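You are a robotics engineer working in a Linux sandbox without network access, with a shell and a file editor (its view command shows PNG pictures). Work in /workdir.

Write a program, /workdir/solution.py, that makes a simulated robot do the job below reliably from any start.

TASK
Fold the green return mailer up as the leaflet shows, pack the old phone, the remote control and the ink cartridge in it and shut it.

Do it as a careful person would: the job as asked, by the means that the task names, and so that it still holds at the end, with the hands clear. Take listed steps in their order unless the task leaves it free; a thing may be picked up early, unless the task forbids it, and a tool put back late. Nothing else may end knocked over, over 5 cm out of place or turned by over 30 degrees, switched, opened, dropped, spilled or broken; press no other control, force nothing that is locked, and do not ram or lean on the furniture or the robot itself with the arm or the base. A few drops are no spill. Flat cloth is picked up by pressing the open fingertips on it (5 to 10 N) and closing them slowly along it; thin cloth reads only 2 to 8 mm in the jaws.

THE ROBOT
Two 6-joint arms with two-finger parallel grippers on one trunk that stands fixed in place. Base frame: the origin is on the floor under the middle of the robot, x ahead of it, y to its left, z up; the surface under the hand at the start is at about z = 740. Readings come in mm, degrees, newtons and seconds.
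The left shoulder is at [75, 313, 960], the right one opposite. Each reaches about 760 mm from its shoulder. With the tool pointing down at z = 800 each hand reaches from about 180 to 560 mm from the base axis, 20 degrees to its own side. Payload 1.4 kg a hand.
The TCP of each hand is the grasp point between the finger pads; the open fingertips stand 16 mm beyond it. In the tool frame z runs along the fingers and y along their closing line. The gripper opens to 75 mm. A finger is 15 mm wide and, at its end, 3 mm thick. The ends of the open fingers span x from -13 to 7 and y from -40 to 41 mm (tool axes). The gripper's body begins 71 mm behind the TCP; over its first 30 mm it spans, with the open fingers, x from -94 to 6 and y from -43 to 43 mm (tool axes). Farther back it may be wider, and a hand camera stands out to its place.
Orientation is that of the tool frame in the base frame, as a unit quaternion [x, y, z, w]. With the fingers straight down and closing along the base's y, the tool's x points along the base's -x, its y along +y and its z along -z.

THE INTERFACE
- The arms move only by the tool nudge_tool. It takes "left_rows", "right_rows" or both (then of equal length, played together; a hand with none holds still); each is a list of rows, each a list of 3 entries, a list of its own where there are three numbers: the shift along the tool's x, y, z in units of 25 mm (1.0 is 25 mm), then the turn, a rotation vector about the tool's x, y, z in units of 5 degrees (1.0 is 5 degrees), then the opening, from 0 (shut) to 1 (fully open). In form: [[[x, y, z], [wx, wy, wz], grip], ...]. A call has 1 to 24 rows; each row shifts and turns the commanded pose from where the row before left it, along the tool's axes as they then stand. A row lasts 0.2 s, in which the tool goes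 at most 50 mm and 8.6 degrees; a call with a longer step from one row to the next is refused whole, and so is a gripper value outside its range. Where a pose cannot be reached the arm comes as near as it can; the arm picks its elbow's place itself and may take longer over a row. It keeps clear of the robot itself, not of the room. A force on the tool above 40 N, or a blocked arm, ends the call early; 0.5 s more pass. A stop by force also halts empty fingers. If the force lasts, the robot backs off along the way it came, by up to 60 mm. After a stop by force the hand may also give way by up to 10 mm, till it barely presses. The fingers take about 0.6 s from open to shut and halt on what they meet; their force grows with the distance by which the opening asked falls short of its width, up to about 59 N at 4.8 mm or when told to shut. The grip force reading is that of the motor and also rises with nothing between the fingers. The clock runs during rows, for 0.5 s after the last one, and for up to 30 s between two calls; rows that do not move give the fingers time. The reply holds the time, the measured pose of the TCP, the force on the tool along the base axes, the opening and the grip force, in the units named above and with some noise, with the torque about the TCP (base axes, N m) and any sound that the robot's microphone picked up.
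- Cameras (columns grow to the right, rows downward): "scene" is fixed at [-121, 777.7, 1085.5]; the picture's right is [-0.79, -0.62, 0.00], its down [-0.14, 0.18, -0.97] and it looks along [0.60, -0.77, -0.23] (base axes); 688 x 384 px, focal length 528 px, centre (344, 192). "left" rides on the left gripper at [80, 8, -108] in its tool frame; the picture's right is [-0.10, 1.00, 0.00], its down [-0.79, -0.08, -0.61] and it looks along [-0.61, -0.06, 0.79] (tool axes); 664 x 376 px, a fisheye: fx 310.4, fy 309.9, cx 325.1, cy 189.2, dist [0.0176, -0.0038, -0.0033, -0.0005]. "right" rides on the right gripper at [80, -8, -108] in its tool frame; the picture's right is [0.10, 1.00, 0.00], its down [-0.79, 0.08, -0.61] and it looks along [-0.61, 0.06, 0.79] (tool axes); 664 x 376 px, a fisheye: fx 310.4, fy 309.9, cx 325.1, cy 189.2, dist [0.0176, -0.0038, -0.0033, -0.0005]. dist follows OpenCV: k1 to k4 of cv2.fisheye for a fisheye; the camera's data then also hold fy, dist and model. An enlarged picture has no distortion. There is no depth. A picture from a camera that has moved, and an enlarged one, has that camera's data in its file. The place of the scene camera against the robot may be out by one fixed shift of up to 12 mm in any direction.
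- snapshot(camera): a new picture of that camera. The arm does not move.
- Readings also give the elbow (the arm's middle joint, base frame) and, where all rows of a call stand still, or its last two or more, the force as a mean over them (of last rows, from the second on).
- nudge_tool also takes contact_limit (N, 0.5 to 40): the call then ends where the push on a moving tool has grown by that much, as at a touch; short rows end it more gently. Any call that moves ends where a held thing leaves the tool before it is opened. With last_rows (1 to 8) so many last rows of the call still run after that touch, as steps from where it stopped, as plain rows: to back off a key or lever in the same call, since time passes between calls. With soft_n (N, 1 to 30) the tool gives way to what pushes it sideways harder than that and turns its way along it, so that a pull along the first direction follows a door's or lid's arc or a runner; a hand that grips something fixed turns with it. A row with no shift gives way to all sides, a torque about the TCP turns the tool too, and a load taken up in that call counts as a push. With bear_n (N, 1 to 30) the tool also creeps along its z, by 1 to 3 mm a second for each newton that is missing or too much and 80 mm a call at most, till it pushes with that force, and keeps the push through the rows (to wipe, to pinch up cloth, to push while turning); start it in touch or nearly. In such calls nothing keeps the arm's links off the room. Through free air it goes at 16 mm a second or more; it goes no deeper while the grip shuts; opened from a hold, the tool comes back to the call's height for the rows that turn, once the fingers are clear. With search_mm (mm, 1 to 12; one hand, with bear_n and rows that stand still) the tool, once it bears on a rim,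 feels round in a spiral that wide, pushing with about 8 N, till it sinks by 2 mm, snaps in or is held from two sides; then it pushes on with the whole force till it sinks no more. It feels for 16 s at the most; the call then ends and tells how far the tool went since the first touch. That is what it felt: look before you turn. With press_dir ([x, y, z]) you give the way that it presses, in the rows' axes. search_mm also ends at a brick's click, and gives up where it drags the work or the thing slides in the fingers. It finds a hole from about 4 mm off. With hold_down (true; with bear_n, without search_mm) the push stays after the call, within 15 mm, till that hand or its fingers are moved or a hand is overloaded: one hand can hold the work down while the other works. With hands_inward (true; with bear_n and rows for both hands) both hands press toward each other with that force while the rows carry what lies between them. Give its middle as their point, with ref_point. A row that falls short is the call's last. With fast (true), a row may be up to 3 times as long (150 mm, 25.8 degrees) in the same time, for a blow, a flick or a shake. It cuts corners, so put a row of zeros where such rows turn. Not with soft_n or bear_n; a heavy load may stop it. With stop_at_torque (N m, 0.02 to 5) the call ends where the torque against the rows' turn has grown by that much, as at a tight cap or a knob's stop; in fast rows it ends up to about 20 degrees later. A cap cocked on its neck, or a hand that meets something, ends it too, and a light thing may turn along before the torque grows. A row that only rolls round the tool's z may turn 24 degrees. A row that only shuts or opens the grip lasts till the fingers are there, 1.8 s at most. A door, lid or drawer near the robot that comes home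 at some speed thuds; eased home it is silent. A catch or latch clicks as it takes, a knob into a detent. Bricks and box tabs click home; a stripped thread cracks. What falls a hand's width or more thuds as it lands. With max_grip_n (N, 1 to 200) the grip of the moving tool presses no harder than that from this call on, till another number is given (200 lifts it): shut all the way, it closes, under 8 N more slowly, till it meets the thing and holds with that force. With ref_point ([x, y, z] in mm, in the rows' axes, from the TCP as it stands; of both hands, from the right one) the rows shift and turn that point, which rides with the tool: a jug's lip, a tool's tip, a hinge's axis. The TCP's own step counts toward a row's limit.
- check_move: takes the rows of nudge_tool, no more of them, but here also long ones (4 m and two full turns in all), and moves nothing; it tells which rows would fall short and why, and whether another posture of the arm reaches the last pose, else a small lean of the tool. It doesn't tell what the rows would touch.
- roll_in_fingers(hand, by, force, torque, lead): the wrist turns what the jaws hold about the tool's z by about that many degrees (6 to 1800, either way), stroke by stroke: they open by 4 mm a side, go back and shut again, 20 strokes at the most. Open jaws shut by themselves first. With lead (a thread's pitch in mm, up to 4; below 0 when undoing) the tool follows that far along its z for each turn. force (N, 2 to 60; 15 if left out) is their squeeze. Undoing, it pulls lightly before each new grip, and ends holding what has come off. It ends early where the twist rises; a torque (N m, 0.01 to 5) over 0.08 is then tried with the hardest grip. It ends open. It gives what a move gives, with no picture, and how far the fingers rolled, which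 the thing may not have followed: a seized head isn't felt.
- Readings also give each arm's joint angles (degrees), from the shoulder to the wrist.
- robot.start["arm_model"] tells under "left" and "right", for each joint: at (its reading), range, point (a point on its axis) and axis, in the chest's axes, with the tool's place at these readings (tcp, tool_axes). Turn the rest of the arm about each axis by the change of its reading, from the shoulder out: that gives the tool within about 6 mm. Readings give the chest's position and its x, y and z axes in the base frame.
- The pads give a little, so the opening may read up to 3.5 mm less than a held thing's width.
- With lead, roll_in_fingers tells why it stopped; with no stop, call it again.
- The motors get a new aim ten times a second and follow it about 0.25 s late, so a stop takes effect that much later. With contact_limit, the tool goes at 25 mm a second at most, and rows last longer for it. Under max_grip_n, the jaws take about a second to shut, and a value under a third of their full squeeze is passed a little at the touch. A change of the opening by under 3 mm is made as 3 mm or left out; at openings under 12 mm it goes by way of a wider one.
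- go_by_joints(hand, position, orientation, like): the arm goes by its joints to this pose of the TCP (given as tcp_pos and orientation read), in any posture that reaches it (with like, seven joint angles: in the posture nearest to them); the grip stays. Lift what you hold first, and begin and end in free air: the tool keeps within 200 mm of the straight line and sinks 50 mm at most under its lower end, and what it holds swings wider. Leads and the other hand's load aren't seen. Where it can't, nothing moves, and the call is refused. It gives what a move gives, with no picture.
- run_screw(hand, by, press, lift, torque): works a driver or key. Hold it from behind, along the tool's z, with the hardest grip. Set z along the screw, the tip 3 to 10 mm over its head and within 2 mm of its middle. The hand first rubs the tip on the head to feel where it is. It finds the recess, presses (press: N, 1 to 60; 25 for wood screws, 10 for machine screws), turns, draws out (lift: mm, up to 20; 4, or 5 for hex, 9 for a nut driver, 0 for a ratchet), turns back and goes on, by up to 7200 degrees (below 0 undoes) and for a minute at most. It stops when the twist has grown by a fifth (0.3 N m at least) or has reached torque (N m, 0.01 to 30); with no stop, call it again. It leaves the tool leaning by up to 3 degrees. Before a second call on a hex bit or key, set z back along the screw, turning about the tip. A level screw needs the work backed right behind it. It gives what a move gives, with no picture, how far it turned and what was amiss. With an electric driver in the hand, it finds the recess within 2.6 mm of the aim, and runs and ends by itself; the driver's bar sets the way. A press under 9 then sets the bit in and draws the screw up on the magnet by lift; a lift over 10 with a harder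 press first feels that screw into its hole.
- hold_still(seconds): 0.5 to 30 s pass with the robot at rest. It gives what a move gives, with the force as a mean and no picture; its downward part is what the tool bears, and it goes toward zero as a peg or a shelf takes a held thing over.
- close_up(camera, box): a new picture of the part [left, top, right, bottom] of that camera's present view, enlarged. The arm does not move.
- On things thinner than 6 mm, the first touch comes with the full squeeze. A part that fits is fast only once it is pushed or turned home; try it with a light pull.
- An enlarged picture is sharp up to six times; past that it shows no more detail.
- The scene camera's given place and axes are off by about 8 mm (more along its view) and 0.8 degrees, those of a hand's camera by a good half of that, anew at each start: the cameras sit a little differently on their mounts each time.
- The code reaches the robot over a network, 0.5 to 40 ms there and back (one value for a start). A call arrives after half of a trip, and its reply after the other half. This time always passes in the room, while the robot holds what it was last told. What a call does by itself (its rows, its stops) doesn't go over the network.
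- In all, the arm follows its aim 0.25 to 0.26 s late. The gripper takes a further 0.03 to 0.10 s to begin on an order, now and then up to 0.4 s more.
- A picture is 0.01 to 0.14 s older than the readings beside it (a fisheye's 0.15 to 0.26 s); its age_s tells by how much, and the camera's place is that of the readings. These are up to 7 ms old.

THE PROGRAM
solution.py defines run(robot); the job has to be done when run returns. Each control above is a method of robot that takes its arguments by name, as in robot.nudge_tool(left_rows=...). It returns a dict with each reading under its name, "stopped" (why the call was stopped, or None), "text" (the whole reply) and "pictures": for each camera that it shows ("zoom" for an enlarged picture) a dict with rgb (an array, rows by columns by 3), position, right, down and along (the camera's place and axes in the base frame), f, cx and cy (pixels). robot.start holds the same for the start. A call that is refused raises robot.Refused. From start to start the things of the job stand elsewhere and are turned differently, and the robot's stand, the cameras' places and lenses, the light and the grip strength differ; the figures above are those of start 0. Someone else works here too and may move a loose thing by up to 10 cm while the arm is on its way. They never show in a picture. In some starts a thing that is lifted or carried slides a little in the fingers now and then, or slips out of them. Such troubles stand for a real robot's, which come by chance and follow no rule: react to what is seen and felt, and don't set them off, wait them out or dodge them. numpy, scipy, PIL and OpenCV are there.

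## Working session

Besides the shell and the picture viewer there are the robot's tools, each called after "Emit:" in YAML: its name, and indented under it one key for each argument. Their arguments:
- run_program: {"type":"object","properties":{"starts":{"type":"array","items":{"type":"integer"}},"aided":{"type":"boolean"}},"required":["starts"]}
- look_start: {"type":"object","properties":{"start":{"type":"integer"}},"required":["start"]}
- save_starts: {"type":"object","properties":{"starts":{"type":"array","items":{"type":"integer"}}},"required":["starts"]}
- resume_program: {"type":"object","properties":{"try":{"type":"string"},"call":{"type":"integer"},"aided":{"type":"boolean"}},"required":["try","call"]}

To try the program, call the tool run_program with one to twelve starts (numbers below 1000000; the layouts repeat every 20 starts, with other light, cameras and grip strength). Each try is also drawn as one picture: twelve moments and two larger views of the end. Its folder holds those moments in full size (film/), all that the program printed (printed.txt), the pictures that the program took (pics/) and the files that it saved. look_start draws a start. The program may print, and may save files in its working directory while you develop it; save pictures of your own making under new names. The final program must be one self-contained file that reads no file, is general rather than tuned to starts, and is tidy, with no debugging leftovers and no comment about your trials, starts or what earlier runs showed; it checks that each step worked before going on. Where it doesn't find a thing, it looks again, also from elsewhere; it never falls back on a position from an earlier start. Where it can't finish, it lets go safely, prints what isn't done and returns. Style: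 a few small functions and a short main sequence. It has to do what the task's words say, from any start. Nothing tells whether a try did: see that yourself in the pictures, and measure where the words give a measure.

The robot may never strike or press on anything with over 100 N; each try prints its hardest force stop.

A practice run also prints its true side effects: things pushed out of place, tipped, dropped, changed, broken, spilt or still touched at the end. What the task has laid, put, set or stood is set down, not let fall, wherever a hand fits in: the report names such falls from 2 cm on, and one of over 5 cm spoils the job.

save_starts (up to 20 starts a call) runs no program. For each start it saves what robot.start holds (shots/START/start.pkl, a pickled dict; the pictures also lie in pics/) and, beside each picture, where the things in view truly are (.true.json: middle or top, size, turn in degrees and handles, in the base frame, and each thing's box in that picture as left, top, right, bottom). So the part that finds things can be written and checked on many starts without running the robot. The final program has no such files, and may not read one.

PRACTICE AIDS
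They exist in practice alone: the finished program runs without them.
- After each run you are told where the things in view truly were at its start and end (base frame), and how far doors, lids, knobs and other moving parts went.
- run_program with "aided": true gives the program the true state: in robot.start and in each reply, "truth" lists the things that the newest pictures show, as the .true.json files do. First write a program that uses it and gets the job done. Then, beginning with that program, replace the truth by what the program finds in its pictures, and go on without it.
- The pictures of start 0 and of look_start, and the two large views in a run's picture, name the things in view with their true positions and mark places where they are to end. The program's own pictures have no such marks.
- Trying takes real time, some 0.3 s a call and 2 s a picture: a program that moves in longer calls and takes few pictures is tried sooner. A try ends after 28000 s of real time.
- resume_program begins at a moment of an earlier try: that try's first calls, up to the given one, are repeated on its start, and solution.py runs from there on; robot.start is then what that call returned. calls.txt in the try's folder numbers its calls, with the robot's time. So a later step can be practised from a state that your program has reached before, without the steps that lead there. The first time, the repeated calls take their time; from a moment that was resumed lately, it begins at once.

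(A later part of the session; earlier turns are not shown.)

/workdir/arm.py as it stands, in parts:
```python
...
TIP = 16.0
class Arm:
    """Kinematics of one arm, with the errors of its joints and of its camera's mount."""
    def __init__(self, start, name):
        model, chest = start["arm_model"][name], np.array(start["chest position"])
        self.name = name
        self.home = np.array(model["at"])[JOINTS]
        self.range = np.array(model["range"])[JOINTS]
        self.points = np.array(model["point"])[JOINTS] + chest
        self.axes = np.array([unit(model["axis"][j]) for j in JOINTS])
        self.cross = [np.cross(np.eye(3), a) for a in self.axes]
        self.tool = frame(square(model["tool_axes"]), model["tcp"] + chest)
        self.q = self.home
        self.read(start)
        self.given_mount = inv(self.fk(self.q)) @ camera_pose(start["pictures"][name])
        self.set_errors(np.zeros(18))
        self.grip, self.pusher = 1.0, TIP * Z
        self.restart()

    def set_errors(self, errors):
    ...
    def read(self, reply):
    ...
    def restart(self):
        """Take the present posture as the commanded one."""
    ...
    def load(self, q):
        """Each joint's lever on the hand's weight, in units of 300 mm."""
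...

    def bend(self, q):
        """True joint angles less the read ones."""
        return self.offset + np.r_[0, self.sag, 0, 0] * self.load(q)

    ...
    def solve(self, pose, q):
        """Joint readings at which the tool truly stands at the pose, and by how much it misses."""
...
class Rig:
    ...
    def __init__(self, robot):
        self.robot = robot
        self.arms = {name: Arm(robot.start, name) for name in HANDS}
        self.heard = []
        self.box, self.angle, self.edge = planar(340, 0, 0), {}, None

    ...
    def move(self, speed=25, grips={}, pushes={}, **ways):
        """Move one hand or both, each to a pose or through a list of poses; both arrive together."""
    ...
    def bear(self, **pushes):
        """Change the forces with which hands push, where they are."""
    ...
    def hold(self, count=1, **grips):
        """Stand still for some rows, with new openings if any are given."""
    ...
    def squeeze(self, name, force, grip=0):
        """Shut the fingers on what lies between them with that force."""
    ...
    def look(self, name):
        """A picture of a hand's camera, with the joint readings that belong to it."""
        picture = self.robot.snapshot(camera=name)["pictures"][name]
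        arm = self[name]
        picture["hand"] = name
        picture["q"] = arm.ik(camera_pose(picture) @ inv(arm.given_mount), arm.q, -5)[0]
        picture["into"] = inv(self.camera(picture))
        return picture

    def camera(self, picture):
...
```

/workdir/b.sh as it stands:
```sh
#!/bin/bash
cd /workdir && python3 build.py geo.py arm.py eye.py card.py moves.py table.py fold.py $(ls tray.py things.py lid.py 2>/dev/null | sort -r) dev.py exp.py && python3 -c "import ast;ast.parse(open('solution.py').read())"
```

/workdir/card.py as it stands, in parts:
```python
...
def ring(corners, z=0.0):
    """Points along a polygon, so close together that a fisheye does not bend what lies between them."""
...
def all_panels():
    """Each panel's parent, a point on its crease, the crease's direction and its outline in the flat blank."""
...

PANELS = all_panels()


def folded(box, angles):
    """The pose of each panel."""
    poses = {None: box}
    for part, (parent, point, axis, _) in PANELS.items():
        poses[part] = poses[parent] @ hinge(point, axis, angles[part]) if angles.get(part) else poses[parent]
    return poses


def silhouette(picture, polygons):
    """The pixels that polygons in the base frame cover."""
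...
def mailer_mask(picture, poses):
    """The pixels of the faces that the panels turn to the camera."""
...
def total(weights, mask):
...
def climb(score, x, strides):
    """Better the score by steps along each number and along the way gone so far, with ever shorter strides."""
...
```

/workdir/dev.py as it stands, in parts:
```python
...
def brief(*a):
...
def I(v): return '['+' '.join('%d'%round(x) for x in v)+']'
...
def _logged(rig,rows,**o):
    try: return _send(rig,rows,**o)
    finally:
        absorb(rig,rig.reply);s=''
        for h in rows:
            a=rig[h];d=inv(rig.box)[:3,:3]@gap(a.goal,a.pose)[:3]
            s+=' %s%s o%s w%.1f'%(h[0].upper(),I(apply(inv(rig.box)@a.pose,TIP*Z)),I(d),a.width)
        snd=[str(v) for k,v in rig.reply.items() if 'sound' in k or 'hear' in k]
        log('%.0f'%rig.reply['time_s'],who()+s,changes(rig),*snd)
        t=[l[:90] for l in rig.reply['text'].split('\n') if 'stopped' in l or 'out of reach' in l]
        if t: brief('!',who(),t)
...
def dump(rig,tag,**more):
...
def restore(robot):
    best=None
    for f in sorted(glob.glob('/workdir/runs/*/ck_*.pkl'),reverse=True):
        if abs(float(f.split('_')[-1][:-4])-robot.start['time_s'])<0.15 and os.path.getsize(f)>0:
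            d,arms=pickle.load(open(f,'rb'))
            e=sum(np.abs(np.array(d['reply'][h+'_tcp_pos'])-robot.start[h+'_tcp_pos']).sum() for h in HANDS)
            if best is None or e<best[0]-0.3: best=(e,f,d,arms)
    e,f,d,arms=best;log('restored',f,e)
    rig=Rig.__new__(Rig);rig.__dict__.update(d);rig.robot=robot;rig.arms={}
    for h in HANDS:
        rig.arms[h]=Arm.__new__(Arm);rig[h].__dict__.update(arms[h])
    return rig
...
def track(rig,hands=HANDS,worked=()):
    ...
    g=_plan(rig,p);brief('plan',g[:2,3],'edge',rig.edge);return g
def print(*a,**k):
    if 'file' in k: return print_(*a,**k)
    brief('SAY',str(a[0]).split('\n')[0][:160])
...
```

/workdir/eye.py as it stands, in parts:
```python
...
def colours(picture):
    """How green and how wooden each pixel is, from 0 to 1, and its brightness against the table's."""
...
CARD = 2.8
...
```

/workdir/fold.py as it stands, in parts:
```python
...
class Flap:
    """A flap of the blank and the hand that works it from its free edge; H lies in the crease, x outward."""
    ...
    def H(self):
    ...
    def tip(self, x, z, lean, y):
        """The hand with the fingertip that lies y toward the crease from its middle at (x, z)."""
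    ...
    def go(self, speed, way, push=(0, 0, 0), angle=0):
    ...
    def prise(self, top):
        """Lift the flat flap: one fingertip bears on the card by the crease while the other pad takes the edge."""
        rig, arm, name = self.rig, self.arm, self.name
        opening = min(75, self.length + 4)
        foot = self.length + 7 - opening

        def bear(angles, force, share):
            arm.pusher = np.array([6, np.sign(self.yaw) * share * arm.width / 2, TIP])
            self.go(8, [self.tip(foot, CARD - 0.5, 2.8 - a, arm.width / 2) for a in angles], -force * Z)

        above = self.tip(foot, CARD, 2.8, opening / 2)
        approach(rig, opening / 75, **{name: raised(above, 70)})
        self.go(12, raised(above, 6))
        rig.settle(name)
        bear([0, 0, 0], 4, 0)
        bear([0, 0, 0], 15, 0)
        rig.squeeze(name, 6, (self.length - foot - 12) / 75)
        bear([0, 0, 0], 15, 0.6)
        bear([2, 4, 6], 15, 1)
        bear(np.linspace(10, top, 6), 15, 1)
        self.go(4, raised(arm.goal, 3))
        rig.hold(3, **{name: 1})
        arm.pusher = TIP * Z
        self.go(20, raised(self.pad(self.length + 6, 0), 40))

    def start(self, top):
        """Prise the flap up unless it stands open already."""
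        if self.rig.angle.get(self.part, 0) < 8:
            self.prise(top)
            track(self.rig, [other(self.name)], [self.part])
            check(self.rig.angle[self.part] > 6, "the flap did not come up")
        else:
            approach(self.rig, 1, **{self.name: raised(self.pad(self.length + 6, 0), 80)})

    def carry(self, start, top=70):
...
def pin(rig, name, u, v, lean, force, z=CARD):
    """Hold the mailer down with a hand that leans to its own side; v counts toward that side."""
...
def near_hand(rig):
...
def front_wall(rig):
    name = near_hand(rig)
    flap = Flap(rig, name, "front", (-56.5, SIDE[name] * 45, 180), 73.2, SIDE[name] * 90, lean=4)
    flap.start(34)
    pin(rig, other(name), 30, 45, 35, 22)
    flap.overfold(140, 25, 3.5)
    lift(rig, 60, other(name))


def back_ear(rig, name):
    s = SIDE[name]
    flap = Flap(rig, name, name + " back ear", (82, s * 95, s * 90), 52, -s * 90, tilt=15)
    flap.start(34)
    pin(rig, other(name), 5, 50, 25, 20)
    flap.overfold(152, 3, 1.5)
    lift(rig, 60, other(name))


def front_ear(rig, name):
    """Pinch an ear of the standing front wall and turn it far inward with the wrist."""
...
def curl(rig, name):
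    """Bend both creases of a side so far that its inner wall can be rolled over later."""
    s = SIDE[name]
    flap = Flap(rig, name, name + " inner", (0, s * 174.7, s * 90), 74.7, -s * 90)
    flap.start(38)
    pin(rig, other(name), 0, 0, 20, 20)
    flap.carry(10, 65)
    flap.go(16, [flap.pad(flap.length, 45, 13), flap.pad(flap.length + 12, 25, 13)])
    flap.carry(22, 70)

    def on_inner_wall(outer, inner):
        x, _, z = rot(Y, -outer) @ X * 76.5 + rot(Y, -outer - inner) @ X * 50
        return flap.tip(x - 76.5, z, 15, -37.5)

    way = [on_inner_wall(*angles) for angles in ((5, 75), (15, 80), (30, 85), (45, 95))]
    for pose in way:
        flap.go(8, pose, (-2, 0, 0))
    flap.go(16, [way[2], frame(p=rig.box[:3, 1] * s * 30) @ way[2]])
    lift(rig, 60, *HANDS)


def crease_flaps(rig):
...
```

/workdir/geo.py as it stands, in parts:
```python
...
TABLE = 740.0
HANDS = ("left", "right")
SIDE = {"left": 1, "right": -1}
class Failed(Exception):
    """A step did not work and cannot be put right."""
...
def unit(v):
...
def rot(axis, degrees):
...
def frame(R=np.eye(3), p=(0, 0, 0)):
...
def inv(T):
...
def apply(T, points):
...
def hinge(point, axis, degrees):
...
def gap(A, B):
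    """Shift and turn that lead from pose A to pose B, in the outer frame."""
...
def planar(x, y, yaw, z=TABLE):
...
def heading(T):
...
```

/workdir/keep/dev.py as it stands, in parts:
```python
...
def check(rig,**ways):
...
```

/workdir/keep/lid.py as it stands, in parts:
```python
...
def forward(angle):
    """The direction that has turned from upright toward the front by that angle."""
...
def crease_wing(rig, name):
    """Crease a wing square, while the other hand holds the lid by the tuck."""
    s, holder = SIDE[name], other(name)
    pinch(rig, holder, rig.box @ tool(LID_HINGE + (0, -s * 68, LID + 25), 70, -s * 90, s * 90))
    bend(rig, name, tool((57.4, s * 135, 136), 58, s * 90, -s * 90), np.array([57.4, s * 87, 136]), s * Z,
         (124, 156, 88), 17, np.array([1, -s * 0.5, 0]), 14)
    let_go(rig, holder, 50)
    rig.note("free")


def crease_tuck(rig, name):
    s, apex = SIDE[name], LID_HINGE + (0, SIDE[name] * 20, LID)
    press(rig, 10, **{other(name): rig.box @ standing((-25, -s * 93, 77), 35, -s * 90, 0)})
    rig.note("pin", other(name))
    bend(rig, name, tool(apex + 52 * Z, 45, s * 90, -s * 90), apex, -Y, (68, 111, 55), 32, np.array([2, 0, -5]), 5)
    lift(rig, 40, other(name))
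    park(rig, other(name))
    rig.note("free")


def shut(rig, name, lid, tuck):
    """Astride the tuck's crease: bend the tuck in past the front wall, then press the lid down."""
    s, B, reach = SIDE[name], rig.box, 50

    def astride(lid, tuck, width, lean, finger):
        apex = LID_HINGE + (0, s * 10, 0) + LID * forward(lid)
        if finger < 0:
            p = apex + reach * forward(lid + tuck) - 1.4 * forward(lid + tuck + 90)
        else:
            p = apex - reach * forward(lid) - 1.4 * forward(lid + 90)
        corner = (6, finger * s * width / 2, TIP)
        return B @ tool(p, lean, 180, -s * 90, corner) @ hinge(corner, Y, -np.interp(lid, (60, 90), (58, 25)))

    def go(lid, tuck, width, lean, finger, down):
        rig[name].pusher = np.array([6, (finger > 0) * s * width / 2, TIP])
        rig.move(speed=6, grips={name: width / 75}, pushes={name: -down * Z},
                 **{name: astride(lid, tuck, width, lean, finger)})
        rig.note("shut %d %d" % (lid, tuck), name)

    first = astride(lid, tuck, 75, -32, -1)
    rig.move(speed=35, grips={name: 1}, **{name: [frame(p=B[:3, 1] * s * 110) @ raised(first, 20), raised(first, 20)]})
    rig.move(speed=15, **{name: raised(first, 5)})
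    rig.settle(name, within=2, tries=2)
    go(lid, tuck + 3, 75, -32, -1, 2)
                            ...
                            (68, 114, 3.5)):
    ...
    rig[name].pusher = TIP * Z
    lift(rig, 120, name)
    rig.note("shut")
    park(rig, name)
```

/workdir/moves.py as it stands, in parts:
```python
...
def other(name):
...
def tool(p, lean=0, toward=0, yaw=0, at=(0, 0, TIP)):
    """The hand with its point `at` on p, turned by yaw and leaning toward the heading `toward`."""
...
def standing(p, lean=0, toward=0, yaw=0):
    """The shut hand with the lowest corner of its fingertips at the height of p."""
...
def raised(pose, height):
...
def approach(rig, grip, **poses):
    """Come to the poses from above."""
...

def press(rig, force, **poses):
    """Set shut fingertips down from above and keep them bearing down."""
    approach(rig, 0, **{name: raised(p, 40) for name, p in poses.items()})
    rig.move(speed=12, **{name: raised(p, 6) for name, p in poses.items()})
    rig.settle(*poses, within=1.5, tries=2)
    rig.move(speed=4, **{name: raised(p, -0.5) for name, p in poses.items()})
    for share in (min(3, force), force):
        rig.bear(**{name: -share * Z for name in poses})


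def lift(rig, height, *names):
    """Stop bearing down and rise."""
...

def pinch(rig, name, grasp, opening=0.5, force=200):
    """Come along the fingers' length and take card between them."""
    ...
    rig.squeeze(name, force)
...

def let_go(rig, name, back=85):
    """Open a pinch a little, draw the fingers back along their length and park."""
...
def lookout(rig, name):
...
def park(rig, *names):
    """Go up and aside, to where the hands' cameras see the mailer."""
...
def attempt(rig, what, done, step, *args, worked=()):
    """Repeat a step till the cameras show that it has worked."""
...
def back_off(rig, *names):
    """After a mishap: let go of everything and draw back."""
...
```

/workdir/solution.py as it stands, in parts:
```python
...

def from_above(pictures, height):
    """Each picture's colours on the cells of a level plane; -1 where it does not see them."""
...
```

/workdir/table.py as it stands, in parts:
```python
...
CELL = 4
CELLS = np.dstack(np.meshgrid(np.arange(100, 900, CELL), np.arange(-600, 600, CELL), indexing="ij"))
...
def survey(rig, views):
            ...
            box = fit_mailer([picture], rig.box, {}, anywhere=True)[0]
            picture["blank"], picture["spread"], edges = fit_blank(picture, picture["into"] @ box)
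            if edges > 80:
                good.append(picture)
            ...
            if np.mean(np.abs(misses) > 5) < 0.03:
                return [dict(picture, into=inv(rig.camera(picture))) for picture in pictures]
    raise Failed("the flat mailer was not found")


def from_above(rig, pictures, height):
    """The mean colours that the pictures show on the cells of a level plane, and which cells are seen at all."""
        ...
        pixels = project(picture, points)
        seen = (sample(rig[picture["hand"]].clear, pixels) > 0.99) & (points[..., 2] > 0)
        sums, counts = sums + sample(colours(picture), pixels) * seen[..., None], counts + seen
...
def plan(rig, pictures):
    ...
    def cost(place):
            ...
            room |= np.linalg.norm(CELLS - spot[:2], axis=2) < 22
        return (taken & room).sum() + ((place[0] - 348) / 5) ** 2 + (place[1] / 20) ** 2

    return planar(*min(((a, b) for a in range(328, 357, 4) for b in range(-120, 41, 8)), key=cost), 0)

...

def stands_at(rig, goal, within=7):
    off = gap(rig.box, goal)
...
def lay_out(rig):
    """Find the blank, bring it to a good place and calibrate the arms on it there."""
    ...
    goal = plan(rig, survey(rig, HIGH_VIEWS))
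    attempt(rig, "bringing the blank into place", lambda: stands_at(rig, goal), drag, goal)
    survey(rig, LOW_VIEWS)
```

```bash
cd /workdir && cat > tray.py <<'E'
from fold import *
# --------------------------------------------------------- building the tray

WORK_X = 365


def raise_back_wall(rig, name, start, end):
    """Take the back wall, which stands at `start` degrees, by the ear on the hand's side and turn it up."""
    s, arm, helper = SIDE[name], rig[name], rig[other(name)]
    grasp = tool((88 + start / 5, s * 95.5, 22), end - 47, 0, 0)

    def turned(angle):
        return rig.box @ hinge((56.5, 0, CARD / 2), Y, -angle) @ grasp

    pinch(rig, name, turned(start), 0.4)
    arm.pusher = apply(inv(grasp), (56.5, s * 95, 0))
    if start:
        slide = frame(p=(WORK_X + 5 - rig.box[0, 3]) * X)
        rig.move(speed=6, **{hand.name: slide @ hand.goal for hand in (arm, helper) if hand.width < 10})
        rig.box = slide @ rig.box
        if helper.width < 10:
            let_go(rig, helper.name)
    rig.move(speed=8, pushes={name: -3 * Z}, **{name: turned(start + 3)})
    rig.move(speed=8, pushes={name: -5 * Z}, **{name: [turned(a) for a in np.linspace(start + 8, end, 6)]})
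    rig.hold(1)
    check(arm.width > 1.2, "the back wall's ear slipped away")
    rig.box, rig.angle["back"] = frame(p=gap(arm.goal, arm.pose)[:3] * (1, 1, 0)) @ rig.box, end - 3


def side_wall(rig, name, u, tilt):
    s = SIDE[name]
    return Flap(rig, name, name + " outer", (u, s * 98.2, s * 90), 73.2, -s * 90, tilt=tilt)


def roll(rig, name):
    """With the open fingers astride a curled side, raise its outer wall and roll its inner wall into the tray."""
    flap = side_wall(rig, name, -5, 25)
    outer, inner = rig.angle[name + " outer"], rig.angle.get(name + " top", 0) + rig.angle[name + " inner"]

    def on_inner_wall(first, second, lean, off=0):
        first, second = max(first, outer), max(second, inner)
        x, _, z = rot(Y, -first) @ X * 76.5 + rot(Y, -first - second) @ X * 42
        return flap.tip(x + off, z, lean, 31)

    behind = on_inner_wall(0, 0, 48, 40)
    rig.move(speed=30, grips={name: 62 / 75}, **{name: [raised(behind, 70), behind]})
    for angles in ((0, 0, 48), (outer + 8, 58, 48), (58, 66, 46), (72, 70, 42), (85, 74, 37)):
        flap.go(8, on_inner_wall(*angles), (-1.5, 0, 0))
    flap.go(8, flap.tip(-50, 80, 30, 31), (-1.5, 0, 0))
    for z, lean, width in ((48, 12, 55), (42, 0, 48), (30, 0, 38), (18, 0, 28)):
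        rig.move(speed=5, grips={name: width / 75}, pushes={name: flap.H[:3, :3] @ (-1, 0, -2)},
                 **{name: flap.tip(1.4, z, lean, -width / 2)})
    rig.move(speed=5, **{name: flap.tip(1.4, 20, 0, -7)})
    rig.hold(4, **{name: 12 / 75})


def latch(rig, name):
    """Keep the double wall together with the fingers and press on its top with the palm till the tabs click."""
    flap, arm = side_wall(rig, name, 10, 35), rig[name]
    rig.move(speed=5, **{name: flap.tip(1.4, 16, 0, -5)})
    rig.squeeze(name, 4)
    check(arm.width > 6, "the inner wall is not between the fingers")
    arm.pusher, rig.heard = np.array([6, 0, -66]), []
    for force in (8, 16, 20, 23, 26, 29):
        rig.move(speed=3, pushes={name: rig.box[:3, :3] @ (0.1, 0, -1) * force}, **{name: [flap.tip(1.4, 8, 0, -5)] * 3})
        rig.hold(1)
        if "click" in str(rig.heard):
            break
    rig.move(speed=3, pushes={name: 0 * Z}, **{name: [flap.tip(1.4, 16, 0, -5)] * 3})
    check("click" in str(rig.heard), "the tabs did not click")
    rig.angle.update({name + " outer": 90, name + " top": 80, name + " inner": 100, "front": 88, "back": 88})
    rig.latched.add(name)
    let_go(rig, name)


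def build_side(rig, name):
    """Roll one side over the ears while the other hand holds the back wall up, or the finished side."""
    holder = other(name)
    if holder in rig.latched:
        pinch(rig, holder, side_wall(rig, holder, 5, 35).tip(1.4, 26, 0, -5), 0.45, 15)
        rig.bear(**{holder: -5 * Z})
    else:
        if rig.angle.get("back", 0) < ROCKS:
            raise_back_wall(rig, name, 0, 47)
        raise_back_wall(rig, holder, rig.angle["back"], 90)
    track(rig, [name], [name + " outer", name + " inner"])
    roll(rig, name)
    latch(rig, name)
    let_go(rig, holder)


def build_tray(rig):
    first = near_hand(rig)
    for name in (first, other(first)):
        attempt(rig, "rolling the %s side" % name, lambda: name in rig.latched and rig.angle[name + " outer"] > 80,
                build_side, name, worked=["back", name + " outer", name + " inner"])


def slide_tray(rig, goal):
    """Pinch the front wall and slide the tray over the table."""
    name = near_hand(rig)
    grasp = tool((-57, SIDE[name] * 45, 50), yaw=-SIDE[name] * 90)
    pinch(rig, name, rig.box @ grasp, 0.4, 30)
    rig.move(speed=8, **{name: goal @ grasp})
    rig.settle(name, within=2, tries=3)
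    rig.box = goal
    let_go(rig, name, 60)


def place_tray(rig, x, y):
    goal = planar(x, y, 0)
    attempt(rig, "sliding the tray", lambda: stands_at(rig, goal, 12), slide_tray, goal)
E
cat > things.py <<'E'
from tray import *
# ------------------------------------------------------------------ packing

THINGS = {"old phone": (102, 44), "remote control": (110, 38), "ink cartridge": (77, 48)}
THICK = 16.0


def bar(length, width, angle):
    """A filter that averages over a turned rectangle of cells."""
    u, v = np.moveaxis((np.mgrid[-18:19, -18:19].T * CELL) @ rot(Z, angle)[1::-1, :2], 2, 0)
    return np.float32((np.abs(u) <= length / 2) & (np.abs(v) <= width / 2))


def thing_places(rig, pictures):
    """Where something of about a thing's size breaks the table's wood: x, y and heading."""
    top, seen = from_above(rig, pictures, THICK / 2)
    odd = np.float32((1 - 2 * top[..., 1]) * seen * (CELLS[..., 1] < rig.edge))
    angles, scores, places = np.arange(0, 180, 15), [], []
    for angle in angles:
        inside, around = bar(72, 32, angle), bar(140, 84, angle) - bar(120, 64, angle)
        scores.append(np.minimum(cv2.filter2D(odd, -1, inside / inside.sum()), 0.7)
                      + np.minimum(cv2.filter2D(-odd, -1, around / around.sum()), 0.7)
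                      + 0.1 * cv2.filter2D(odd, -1, (inside - around) / inside.sum()))
    scores = np.array(scores) * (CELLS[..., 0] > 220)
    while len(places) < 8 and scores.max() > 0.75:
        k, i, j = np.unravel_index(scores.argmax(), scores.shape)
        places.append(np.r_[CELLS[i, j], angles[k]])
        scores[:, np.linalg.norm(CELLS - CELLS[i, j], axis=2) < 42] = 0
    return places


def find_things(rig, pictures):
    """The poses of the things that lie on the table in these pictures."""
    for picture in pictures:
        hidden = cv2.dilate(mailer_mask(picture, folded(rig.box, rig.angle)), np.ones((11, 11)))
        picture["clear"] = rig[picture["hand"]].clear * (1 - hidden)
    weights = [(1 - 2 * colours(p)[..., 1]) * p["clear"] for p in pictures]

    def masks(x, size):
        corners = [(a * size[0] / 2, b * size[1] / 2) for a, b in ((1, 1), (1, -1), (-1, -1), (-1, 1))]
        layers = [apply(planar(*x), ring(corners, z)) for z in np.linspace(0, THICK - 1, 4)]
        return [silhouette(picture, layers) for picture in pictures]

    def score(x, size):
        return sum(map(total, weights, masks(x, size)))

    found = []
    for place in thing_places(rig, pictures):
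        x, size = max(((climb(lambda x: score(x, size), place, (4, 1.5)), size) for size in THINGS.values()),
                      key=lambda fit: score(*fit))
        rim = [wide - mask for wide, mask in zip(masks(x, np.add(size, 30)), masks(x, np.add(size, 8)))]
        inside, around = (sum(map(total, weights, m)) / (sum(total(p["clear"], k) for p, k in zip(pictures, m)) + 50)
                          for m in (masks(x, size), rim))
        if inside > 0.5 and around < -0.2 and all(np.linalg.norm(x[:2] - spot[:2, 3]) > 30 for spot in found):
            found.append(planar(*x))
    return found


def search_table(rig, views):
    pictures = []
    for x, v, z, lean, yaw in views:
        rig.move(speed=40, **{name: tool((x, rig.box[1, 3] + s * v, z), lean, 180, s * yaw) for name, s in SIDE.items()})
        rig.hold(1)
        pictures += [rig.look(name) for name in HANDS]
    park(rig, *HANDS)
    return find_things(rig, pictures + [rig.look(name) for name in HANDS])


def outward(arm, spot):
    return np.degrees(np.arctan2(*(spot[:2, 3] - arm.points[0, :2])[::-1]))


def hover(rig, name, spot, grasp):
    """Come over a thing with the open hand and look again, till it lies where it is expected."""
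    for _ in range(4):
        approach(rig, 1, **{name: raised(grasp(spot), 60)})
        rig.hold(1)
        found = find_things(rig, [rig.look(name)])
        check(found, "the thing is not where it was seen")
        expected, spot = spot, min(found, key=lambda seen: np.linalg.norm(gap(spot, seen)[:2]))
        moved = np.linalg.norm(gap(expected, spot)[:2])
        check(moved < 60, "the thing is not where it was seen")
        if moved < 25:
            return spot
    raise Failed("the thing does not lie still")


def tow(rig, name, spot, goal):
    """Draw a thing over the table by a fingertip on its top."""
    arm = rig[name]

    def on_top(spot):
        poses = [standing(spot[:3, 3] + THICK * Z, lean, outward(arm, spot) + 180, outward(arm, spot))
                 for lean in range(10, 56, 5)]
        return next((p for p in poses if all(arm.solve(raised(p, z), arm.aim)[1] < 0.5 for z in (-10, 70))), poses[-1])

    spot = hover(rig, name, spot, on_top)
    rig.hold(4, **{name: 0})
    set_down(rig, 4, **{name: on_top(spot)})
    rig.move(speed=10, pushes={name: -4 * Z + 2 * unit(goal - spot[:3, 3])}, **{name: standing(goal + (THICK - 0.5) * Z)})
    rig.hold(1)
    lift(rig, 60, name)
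    return planar(*goal[:2], 0)


def pick(rig, name, spot):
    """Take a thing by its long sides and lift it a little."""
    arm = rig[name]

    def grasp(spot):
        yaw = SIDE[name] * ((SIDE[name] * heading(spot) + 125) % 180 - 125)
        return tool(spot[:3, 3] + 3 * Z, yaw=yaw)

    spot = hover(rig, name, spot, lambda spot: tool(spot[:3, 3] + 3 * Z))
    rig.move(speed=25, **{name: [raised(grasp(spot), 60), raised(grasp(spot), 30)]})
    rig.settle(name, within=2, tries=2)
    rig.move(speed=8, **{name: grasp(spot)})
    rig.squeeze(name, 35)
    rig.move(speed=10, **{name: raised(grasp(spot), 20)})
    check(30 < arm.width < 54, "the thing is not in the fingers")


def lay_in(rig, name, level):
    """Carry the held thing over the side wall and set it down on those that lie in the tray."""
    s, arm, width = SIDE[name], rig[name], rig[name].width
    lean, v = 17 - 2 * level, -8

    def at(u, v, z):
        return rig.box @ tool((u, v, z), lean, 180, -s * 90)

    z = CARD + THICK * level + 3 + width / 2 * np.sin(np.radians(lean))
    for way in (at(-20, s * 235, 25), [at(-12, s * 180, 100), at(8, v, 100)]):
        rig.move(speed=20, **{name: way})
        check(abs(arm.width - width) < 5, "the thing slipped out")
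    rig.settle(name, within=2, tries=2)
    rig.move(speed=8, **{name: at(16, v, z + 10)})
    rig.settle(name, within=1.5, tries=2)
    rig.move(speed=3, **{name: at(16, v, z - 1)})
    rig.hold(3, **{name: (width + 9) / 75})
    rig.move(speed=12, **{name: [at(16, v, z + 20), at(4, v, 110)]})
    rig.move(speed=30, **{name: at(-10, s * 200, 130)})


def fetch(rig, spot, level):
    """Make room for the arm, draw the thing up beside the tray and put it in."""
    name = HANDS[int(spot[1, 3] < rig.box[1, 3])]
    s, shoulder = SIDE[name], rig[name].points[0]
    passing = np.interp(420, (shoulder[0], spot[0, 3]), (shoulder[1], spot[1, 3]))
    limit = max(min(s * passing - 225, rig.edge - 305 if s > 0 else np.inf), -100)
    if s * rig.box[1, 3] > limit + 12:
        place_tray(rig, 350, s * limit)
    beside = np.array([320, rig.box[1, 3] + s * 245, TABLE])
    if np.linalg.norm(spot[:3, 3] - beside) > 30:
        spot = tow(rig, name, spot, beside)
    pick(rig, name, spot)
    lay_in(rig, name, level)


def pack(rig):
    """Put things in till none is left on the table."""
    packed = 0
    for _ in range(10):
        spots = search_table(rig, [(290, 230, 950, 0, 0), (340, 220, 940, 25, 0)])
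        if len(spots) + packed < len(THINGS):
            spots = search_table(rig, [(290, 230, 980, 0, 40), (340, 250, 980, 35, 20), (330, 210, 990, 25, -30)])
        if not spots:
            return
        try:
            fetch(rig, min(spots, key=lambda p: (p[1, 3] > rig.box[1, 3], p[0, 3])), max(packed, len(THINGS) - len(spots)))
            packed += 1
        except (Failed, rig.robot.Refused) as trouble:
            print("packing: %s" % trouble)
            back_off(rig, *HANDS)
        track(rig)
    raise Failed("packing")
E
python3 - <<'E'
import os;os.chdir('/workdir')
s=open('keep/lid.py').read()
a=s.index('def pinch');b=s.index('def bend');s=s[:a]+s[b:]
import re
s=re.sub(r'^ *rig\.note\(.*\n','',s,flags=re.M)
s=s.replace('''    press(rig, 10, **{other(name): rig.box @ standing((-25, -s * 93, 77), 35, -s * 90, 0)})
''','''    pin(rig, other(name), -25, 93, 35, 10, 77)
''')
s=s.replace('''    let_go(rig, holder, 50)
''','''    let_go(rig, holder, 50)
    rig.angle[name + " wing"] = 90
''')
s=s.replace('''    lift(rig, 40, other(name))
    park(rig, other(name))
''','''    lift(rig, 40, other(name))
''')
s=s.replace("def shut(rig, name, lid, tuck):","def shut(rig, name):").replace("    s, B, reach = SIDE[name], rig.box, 50\n","    s, B, reach = SIDE[name], rig.box, 50\n    lid, tuck = rig.angle[\"back\"] + rig.angle.get(\"lid\", 0) - 90, rig.angle[\"tuck\"]\n")
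s=s.replace('''    lift(rig, 120, name)
    park(rig, name)
''','''    lift(rig, 120, name)


def close(rig):
    place_tray(rig, 368, -30)
    for name in HANDS:
        attempt(rig, "creasing the %s wing" % name, lambda: rig.angle.get(name + " wing", 0) > 75, crease_wing, name,
                worked=[name + " wing"])
    attempt(rig, "creasing the tuck flap", lambda: rig.angle.get("tuck", 0) > 55, crease_tuck, "left", worked=["lid", "tuck"])
    place_tray(rig, 360, -35)
    attempt(rig, "shutting the lid", lambda: rig.angle["lid"] > 85, shut, "left", worked=["lid", "tuck"])
''')
open('lid.py','w').write(s)

s=open('moves.py').read()
s=s.replace('''def press(rig, force, **poses):
    """Set shut fingertips down from above and keep them bearing down."""
    approach(rig, 0, **{name: raised(p, 40) for name, p in poses.items()})
''','''def press(rig, force, **poses):
    approach(rig, 0, **{name: raised(p, 40) for name, p in poses.items()})
    set_down(rig, force, **poses)


def set_down(rig, force, **poses):
    """Set shut fingertips down from above and keep them bearing down."""
''')
open('moves.py','w').write(s)

s=open('card.py').read()
s=s.replace('DIL = 1\n','')
s=re.sub(r'        green = cv2.blur\(cv2.dilate.*\n','        green = cv2.dilate(green, np.ones((2, 2)))\n' if 0 else '',s)
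s=s.replace('''    """The pose of each panel."""
    poses = {None: box}
''','''    """The pose of each panel; with the back wall only a little up, the lid outweighs the base."""
    back = angles.get("back", 0)
    poses = {None: box @ hinge((56.5, 0, 0), Y, back) if 0 < back < ROCKS else box}
''').replace("PANELS = all_panels()\n","PANELS = all_panels()\nROCKS = 36\n")
open('card.py','w').write(s)

s=open('arm.py').read()
s=s.replace("self.box, self.angle, self.edge = planar(340, 0, 0), {}, None","self.box, self.angle, self.latched, self.edge = planar(340, 0, 0), {}, set(), None")
s=s.replace('''        picture["into"] = inv(self.camera(picture))
''','''        picture["into"], picture["clear"] = arm.trim @ inv(self.camera(picture)), arm.clear
''')
s=s.replace("        self.grip, self.pusher = 1.0, TIP * Z\n","        self.grip, self.pusher, self.trim, self.clear = 1.0, TIP * Z, np.eye(4), None\n")
open('arm.py','w').write(s)

s=open('table.py').read()
s=s.replace('def from_above(rig, pictures, height)','def from_above(pictures, height)').replace('from_above(rig, pictures','from_above(pictures').replace('rig[picture["hand"]].clear, pixels','picture["clear"], pixels')
s=s.replace('''                return [dict(picture, into=inv(rig.camera(picture))) for picture in pictures]
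''','''                for name, (picture, *_) in tours.items():
                    if picture["edges"] > 80:
                        rig[name].trim = picture["blank"] @ inv(rig.box) @ rig.camera(picture)
                return [dict(p, into=inv(rig.camera(p)), clear=rig[p["hand"]].clear) for p in pictures]
''').replace('picture["spread"], edges = fit','picture["spread"], picture["edges"] = fit').replace('if edges > 80','if picture["edges"] > 80')
s=s.replace('lambda: stands_at(rig, goal), drag','lambda: stands_at(rig, goal, 9), drag').replace('def stands_at(rig, goal, within=7)','def stands_at(rig, goal, within)')
open('table.py','w').write(s)
s=open('things.py').read().replace('from_above(rig, pictures','from_above(pictures');open('things.py','w').write(s)

s=open('fold.py').read()
s=s.replace('''        bear(np.linspace(10, top, 6), 15, 1)
''','''        bear(np.linspace(10, top, 6), 15, 1)
        check(arm.width > self.length - foot - 10, "the flap did not come up")
''')
a=s.index('        if self.rig.angle.get(self.part, 0) < 8:');b=s.index('        else:\n            approach(self.rig, 1')
s=s[:a]+'''        if self.rig.angle.get(self.part, 0) < 20:
            self.prise(top)
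            self.rig.angle[self.part] = 12
'''+s[b:]
s=s.replace("pin(rig, other(name), 30, 45, 35, 22)","pin(rig, other(name), 30, 45, 35, 19)").replace("5, 50, 25, 20)","5, 50, 25, 17)").replace("0, 0, 20, 20)","0, 0, 20, 17)")
open('fold.py','w').write(s)
s=open('dev.py').read()
s=s.replace("I(d),a.width)\n","I(d),a.width)+(' f%s'%I(a.force) if np.abs(a.push).max()>7 else '')\n")
s=s.replace('''def print(*a''','''_find=find_things
def find_things(rig,pics):
    r=_find(rig,pics);T=rig.truth;o=''
    for p in r:
        k=min(('phon','cont','cart'),key=lambda k:np.linalg.norm(np.array(T.get(k,(0,0))[:2])-p[:2,3]))
        if k in T: e=gap(rig.off@planar(*T[k][:2],T[k][3]),p);o+=' %s%s e%.0f,%.0f,%.0f'%(k,I(p[:2,3]),e[0],e[1],(e[5]+90)%180-90)
    brief('things',len(pics),o);rig.pics=pics;dump(rig,'things',edge=rig.edge);return r
def print(*a''')
open('dev.py','w').write(s)
E
cat > exp.py <<'E'
def trial(rig):
    if not rig.angle: lay_out(rig)
    if len(rig.latched)<2:
        crease_flaps(rig);build_tray(rig)
    if 'left wing' not in rig.angle: pack(rig)
    close(rig)
E
sed -i 's/\$(ls tray.py things.py lid.py 2>\/dev\/null | sort -r)/tray.py things.py lid.py/' b.sh; ./b.sh
cat > dry.py <<'E'
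from lid import *
import lid,things,tray,fold,table,moves,pickle,glob
PARTS=np.array([(95,0,-115),(108,0,-115),(95,12,-104),(95,-12,-104),(-94,43,-60),(-94,-43,-60),(-94,43,-100),(-94,-43,-100),(6,43,-66),(6,-43,-66),(6,40,16),(6,-40,16)],float)
S=pickle.load(open('shots/5/start.pkl','rb'))
class Bot:
    Refused=KeyError
    def hold_still(self,seconds): pass
class Dry(Rig):
    def __init__(s,box,err=None):
        s.robot=Bot();s.arms={h:Arm(S,h) for h in HANDS};s.heard=['click'];s.box=box;s.minx=999;s.latched=set();s.edge=400
        s.angle={'front':82,'tuck':68,'lid':0}
        for h in HANDS:
            a=s[h];s.angle.update({h+' outer':28,h+' inner':35})
            if err is not None: a.set_errors(err[h])
            a.q=a.solve(lookout(s,h),a.home)[0];a.restart()
    def send(s,rows,**o):
        for h,r in rows.items():
            a=s[h];a.q=a.aim;a.width=max(2,a.grip*75)
            for _,T in r:
                p=apply(T,PARTS);m=(p[:,2]>795)&(p[:,2]<870)
                if m.any(): s.minx=min(s.minx,p[m,0].min())
        s.heard=['click']
    def anchor(s,h): s[h].restart()
    def settle(s,*a,**k): pass
for m in (lid,things,tray,fold,table,moves): m.check=lambda *a:None;m.track=lambda *a,**k:None
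things.hover=lambda rig,name,spot,grasp:(approach(rig,1,**{name:raised(grasp(spot),60)}),spot)[1]
def test(op,x,y,yaw=0,err=None):
    r=Dry(planar(x,y,yaw),err)
    try: op(r);park(r,*HANDS)
    except Failed as e:
        import traceback;r.why=str(e)+' '+str([(f.name,f.lineno) for f in traceback.extract_tb(e.__traceback__)[2:-2]]);return 'X',r
    return ('p' if r.minx<175 else '.'),r
def tab(name,op,xs=(325,340,355,370,385),ys=(-110,-75,-35,0,40),why=True):
    R=[[test(op,x,y) for x in xs] for y in ys]
    print(name.ljust(10),' | '.join(''.join(c for c,_ in row) for row in R),flush=True)
    if why:
        seen=set()
        for row in R:
            for c,r in row:
                if c=='X' and (k:=r.why.split('] ',1)[1]) not in seen: seen.add(k);print('     ',r.box[:2,3],r.why)
E
time python3 - <<'E'
import os;os.chdir('/workdir')
from dry import *
tab('front',front_wall,xs=(325,340,355))
for h in HANDS:
    tab('bear '+h,lambda r:back_ear(r,h),xs=(325,340,355));tab('fear '+h,lambda r:front_ear(r,h),xs=(325,340,355));tab('curl '+h,lambda r:(r.angle.update({h+' inner':0}),curl(r,h)),xs=(325,340,355))
tab('side1',lambda r:build_side(r,near_hand(r)),xs=(325,340,355))
tab('side2',lambda r:(r.latched.add(near_hand(r)),build_side(r,other(near_hand(r)))),xs=(355,370))
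tab('slide',lambda r:slide_tray(r,planar(350,-100,0)),xs=(355,370))
for h in HANDS: tab('wing '+h,lambda r:crease_wing(r,h),xs=(355,370),ys=(-50,-30,0))
tab('tuck',lambda r:crease_tuck(r,'left'),xs=(355,370),ys=(-50,-30,0))
tab('shut',lambda r:(r.angle.update(back=88),shut(r,'left')),xs=(340,355,370),ys=(-60,-45,-30,-15))
E
```

```text
front      ... | ... | ... | ... | ...
bear left  XXX | ..X | ... | ... | ...
      [ 325. -110.] the left hand cannot reach [409.  -4. 766.] [('back_ear', 113), ('start', 58), ('prise', 48), ('bear', 37), ('go', 27)]
fear left  X.. | ... | ... | ... | ...
      [ 325. -110.] the left hand cannot reach [265.  17. 848.] [('front_ear', 129), ('approach', 32)]
curl left  ... | ... | ... | ... | ...
bear right ... | ... | ... | ... | ...
fear right ... | ... | ... | ... | ...
curl right ... | ... | ... | ... | ...
side1      ppp | ppp | ppp | ppp | ppp
side2      p. | p. | p. | p. | p.
slide      .. | .. | .. | .. | ..
wing left  p. | p. | p.
wing right p. | p. | p.
tuck       .. | .. | ..
shut       ... | ... | ..X | .XX
      [370. -30.] the left hand cannot reach [425. 100. 957.] [('shut', 85)]
real	0m31.828s
user	0m31.820s
sys	0m0.068s
```

```bash
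cd /workdir && python3 - <<'E'
import os;os.chdir('/workdir')
s=open('fold.py').read()
s=s.replace("52, -s * 90, tilt=15)","52, -s * 90,\n                tilt=np.interp(-s * rig.box[1, 3], (30, 90), (15, 28)))");open('fold.py','w').write(s)
s=open('table.py').read()
s=s.replace("((place[0] - 348) / 5) ** 2","((place[0] - 348 + 0.1 * abs(place[1])) / 5) ** 2").replace("range(-120, 41, 8)","range(-88, 41, 8)");open('table.py','w').write(s)
from dry import *
tab('bear',lambda r:back_ear(r,'left'),xs=(325,340,355),ys=(-110,-95,-80,-60))
np.set_printoptions(precision=0,suppress=True)
r=Dry(planar(368,-30,0));a=r['left'];s=1;B=r.box
def astride(lid, tuck, width, lean, finger,tilt=58):
    apex = LID_HINGE + (0, s * 10, 0) + LID * forward(lid);p = apex + 50 * forward(lid + tuck)
    corner = (6, finger * s * width / 2, TIP)
    return B @ tool(p, lean, 180, -s * 90, corner) @ hinge(corner, Y, -tilt)
f=astride(-2,68,75,-32,-1)
for dy,dz in((0,0),(0,20),(50,20),(110,20),(0,60),(60,60)): print(dy,dz,a.solve(frame(p=(0,dy,dz))@f,a.aim))
print(a.range.T)
E
```

```text
bear       ... | ... | ... | ...
0 0 (array([ 24.,  45.,  67.,  57.,  27., -41.]), np.float64(0.0026858441487742127))
0 20 (array([ 24.,  44.,  63.,  61.,  27., -41.]), np.float64(0.0027422534719910453))
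50 20 (array([ 18.,  43.,  65.,  72.,  27., -54.]), np.float64(0.022912539588978195))
110 20 (array([ 11.,  44.,  63.,  86.,  28., -70.]), np.float64(6.604641295918886))
0 60 (array([ 24.,  44.,  54.,  71.,  27., -41.]), np.float64(0.0016717353710951435))
60 60 (array([ 17.,  43.,  55.,  84.,  27., -56.]), np.float64(0.005469351980267329))
[[-148.  -88.    2.  -88.    2. -118.]
 [ 173.  118.  175.   88.  178.  118.]]
```

```bash
cd /workdir && python3 - <<'E'
import os;os.chdir('/workdir')
s=open('lid.py').read()
s=s.replace("[frame(p=B[:3, 1] * s * 110) @ raised(first, 20), raised(first, 20)]","[frame(p=B[:3, 1] * s * 50) @ raised(first, 35), raised(first, 20)]")
s=s.replace("place_tray(rig, 368, -30)","place_tray(rig, 366, -35)").replace("place_tray(rig, 360, -35)","place_tray(rig, 362, -38)")
open('lid.py','w').write(s)
from dry import *
tab('shut',lambda r:(r.angle.update(back=88),shut(r,'left')),xs=(340,355,370,380),ys=(-60,-45,-30,-15))
E
./b.sh
```

```text
shut       .... | .... | .... | ....
```

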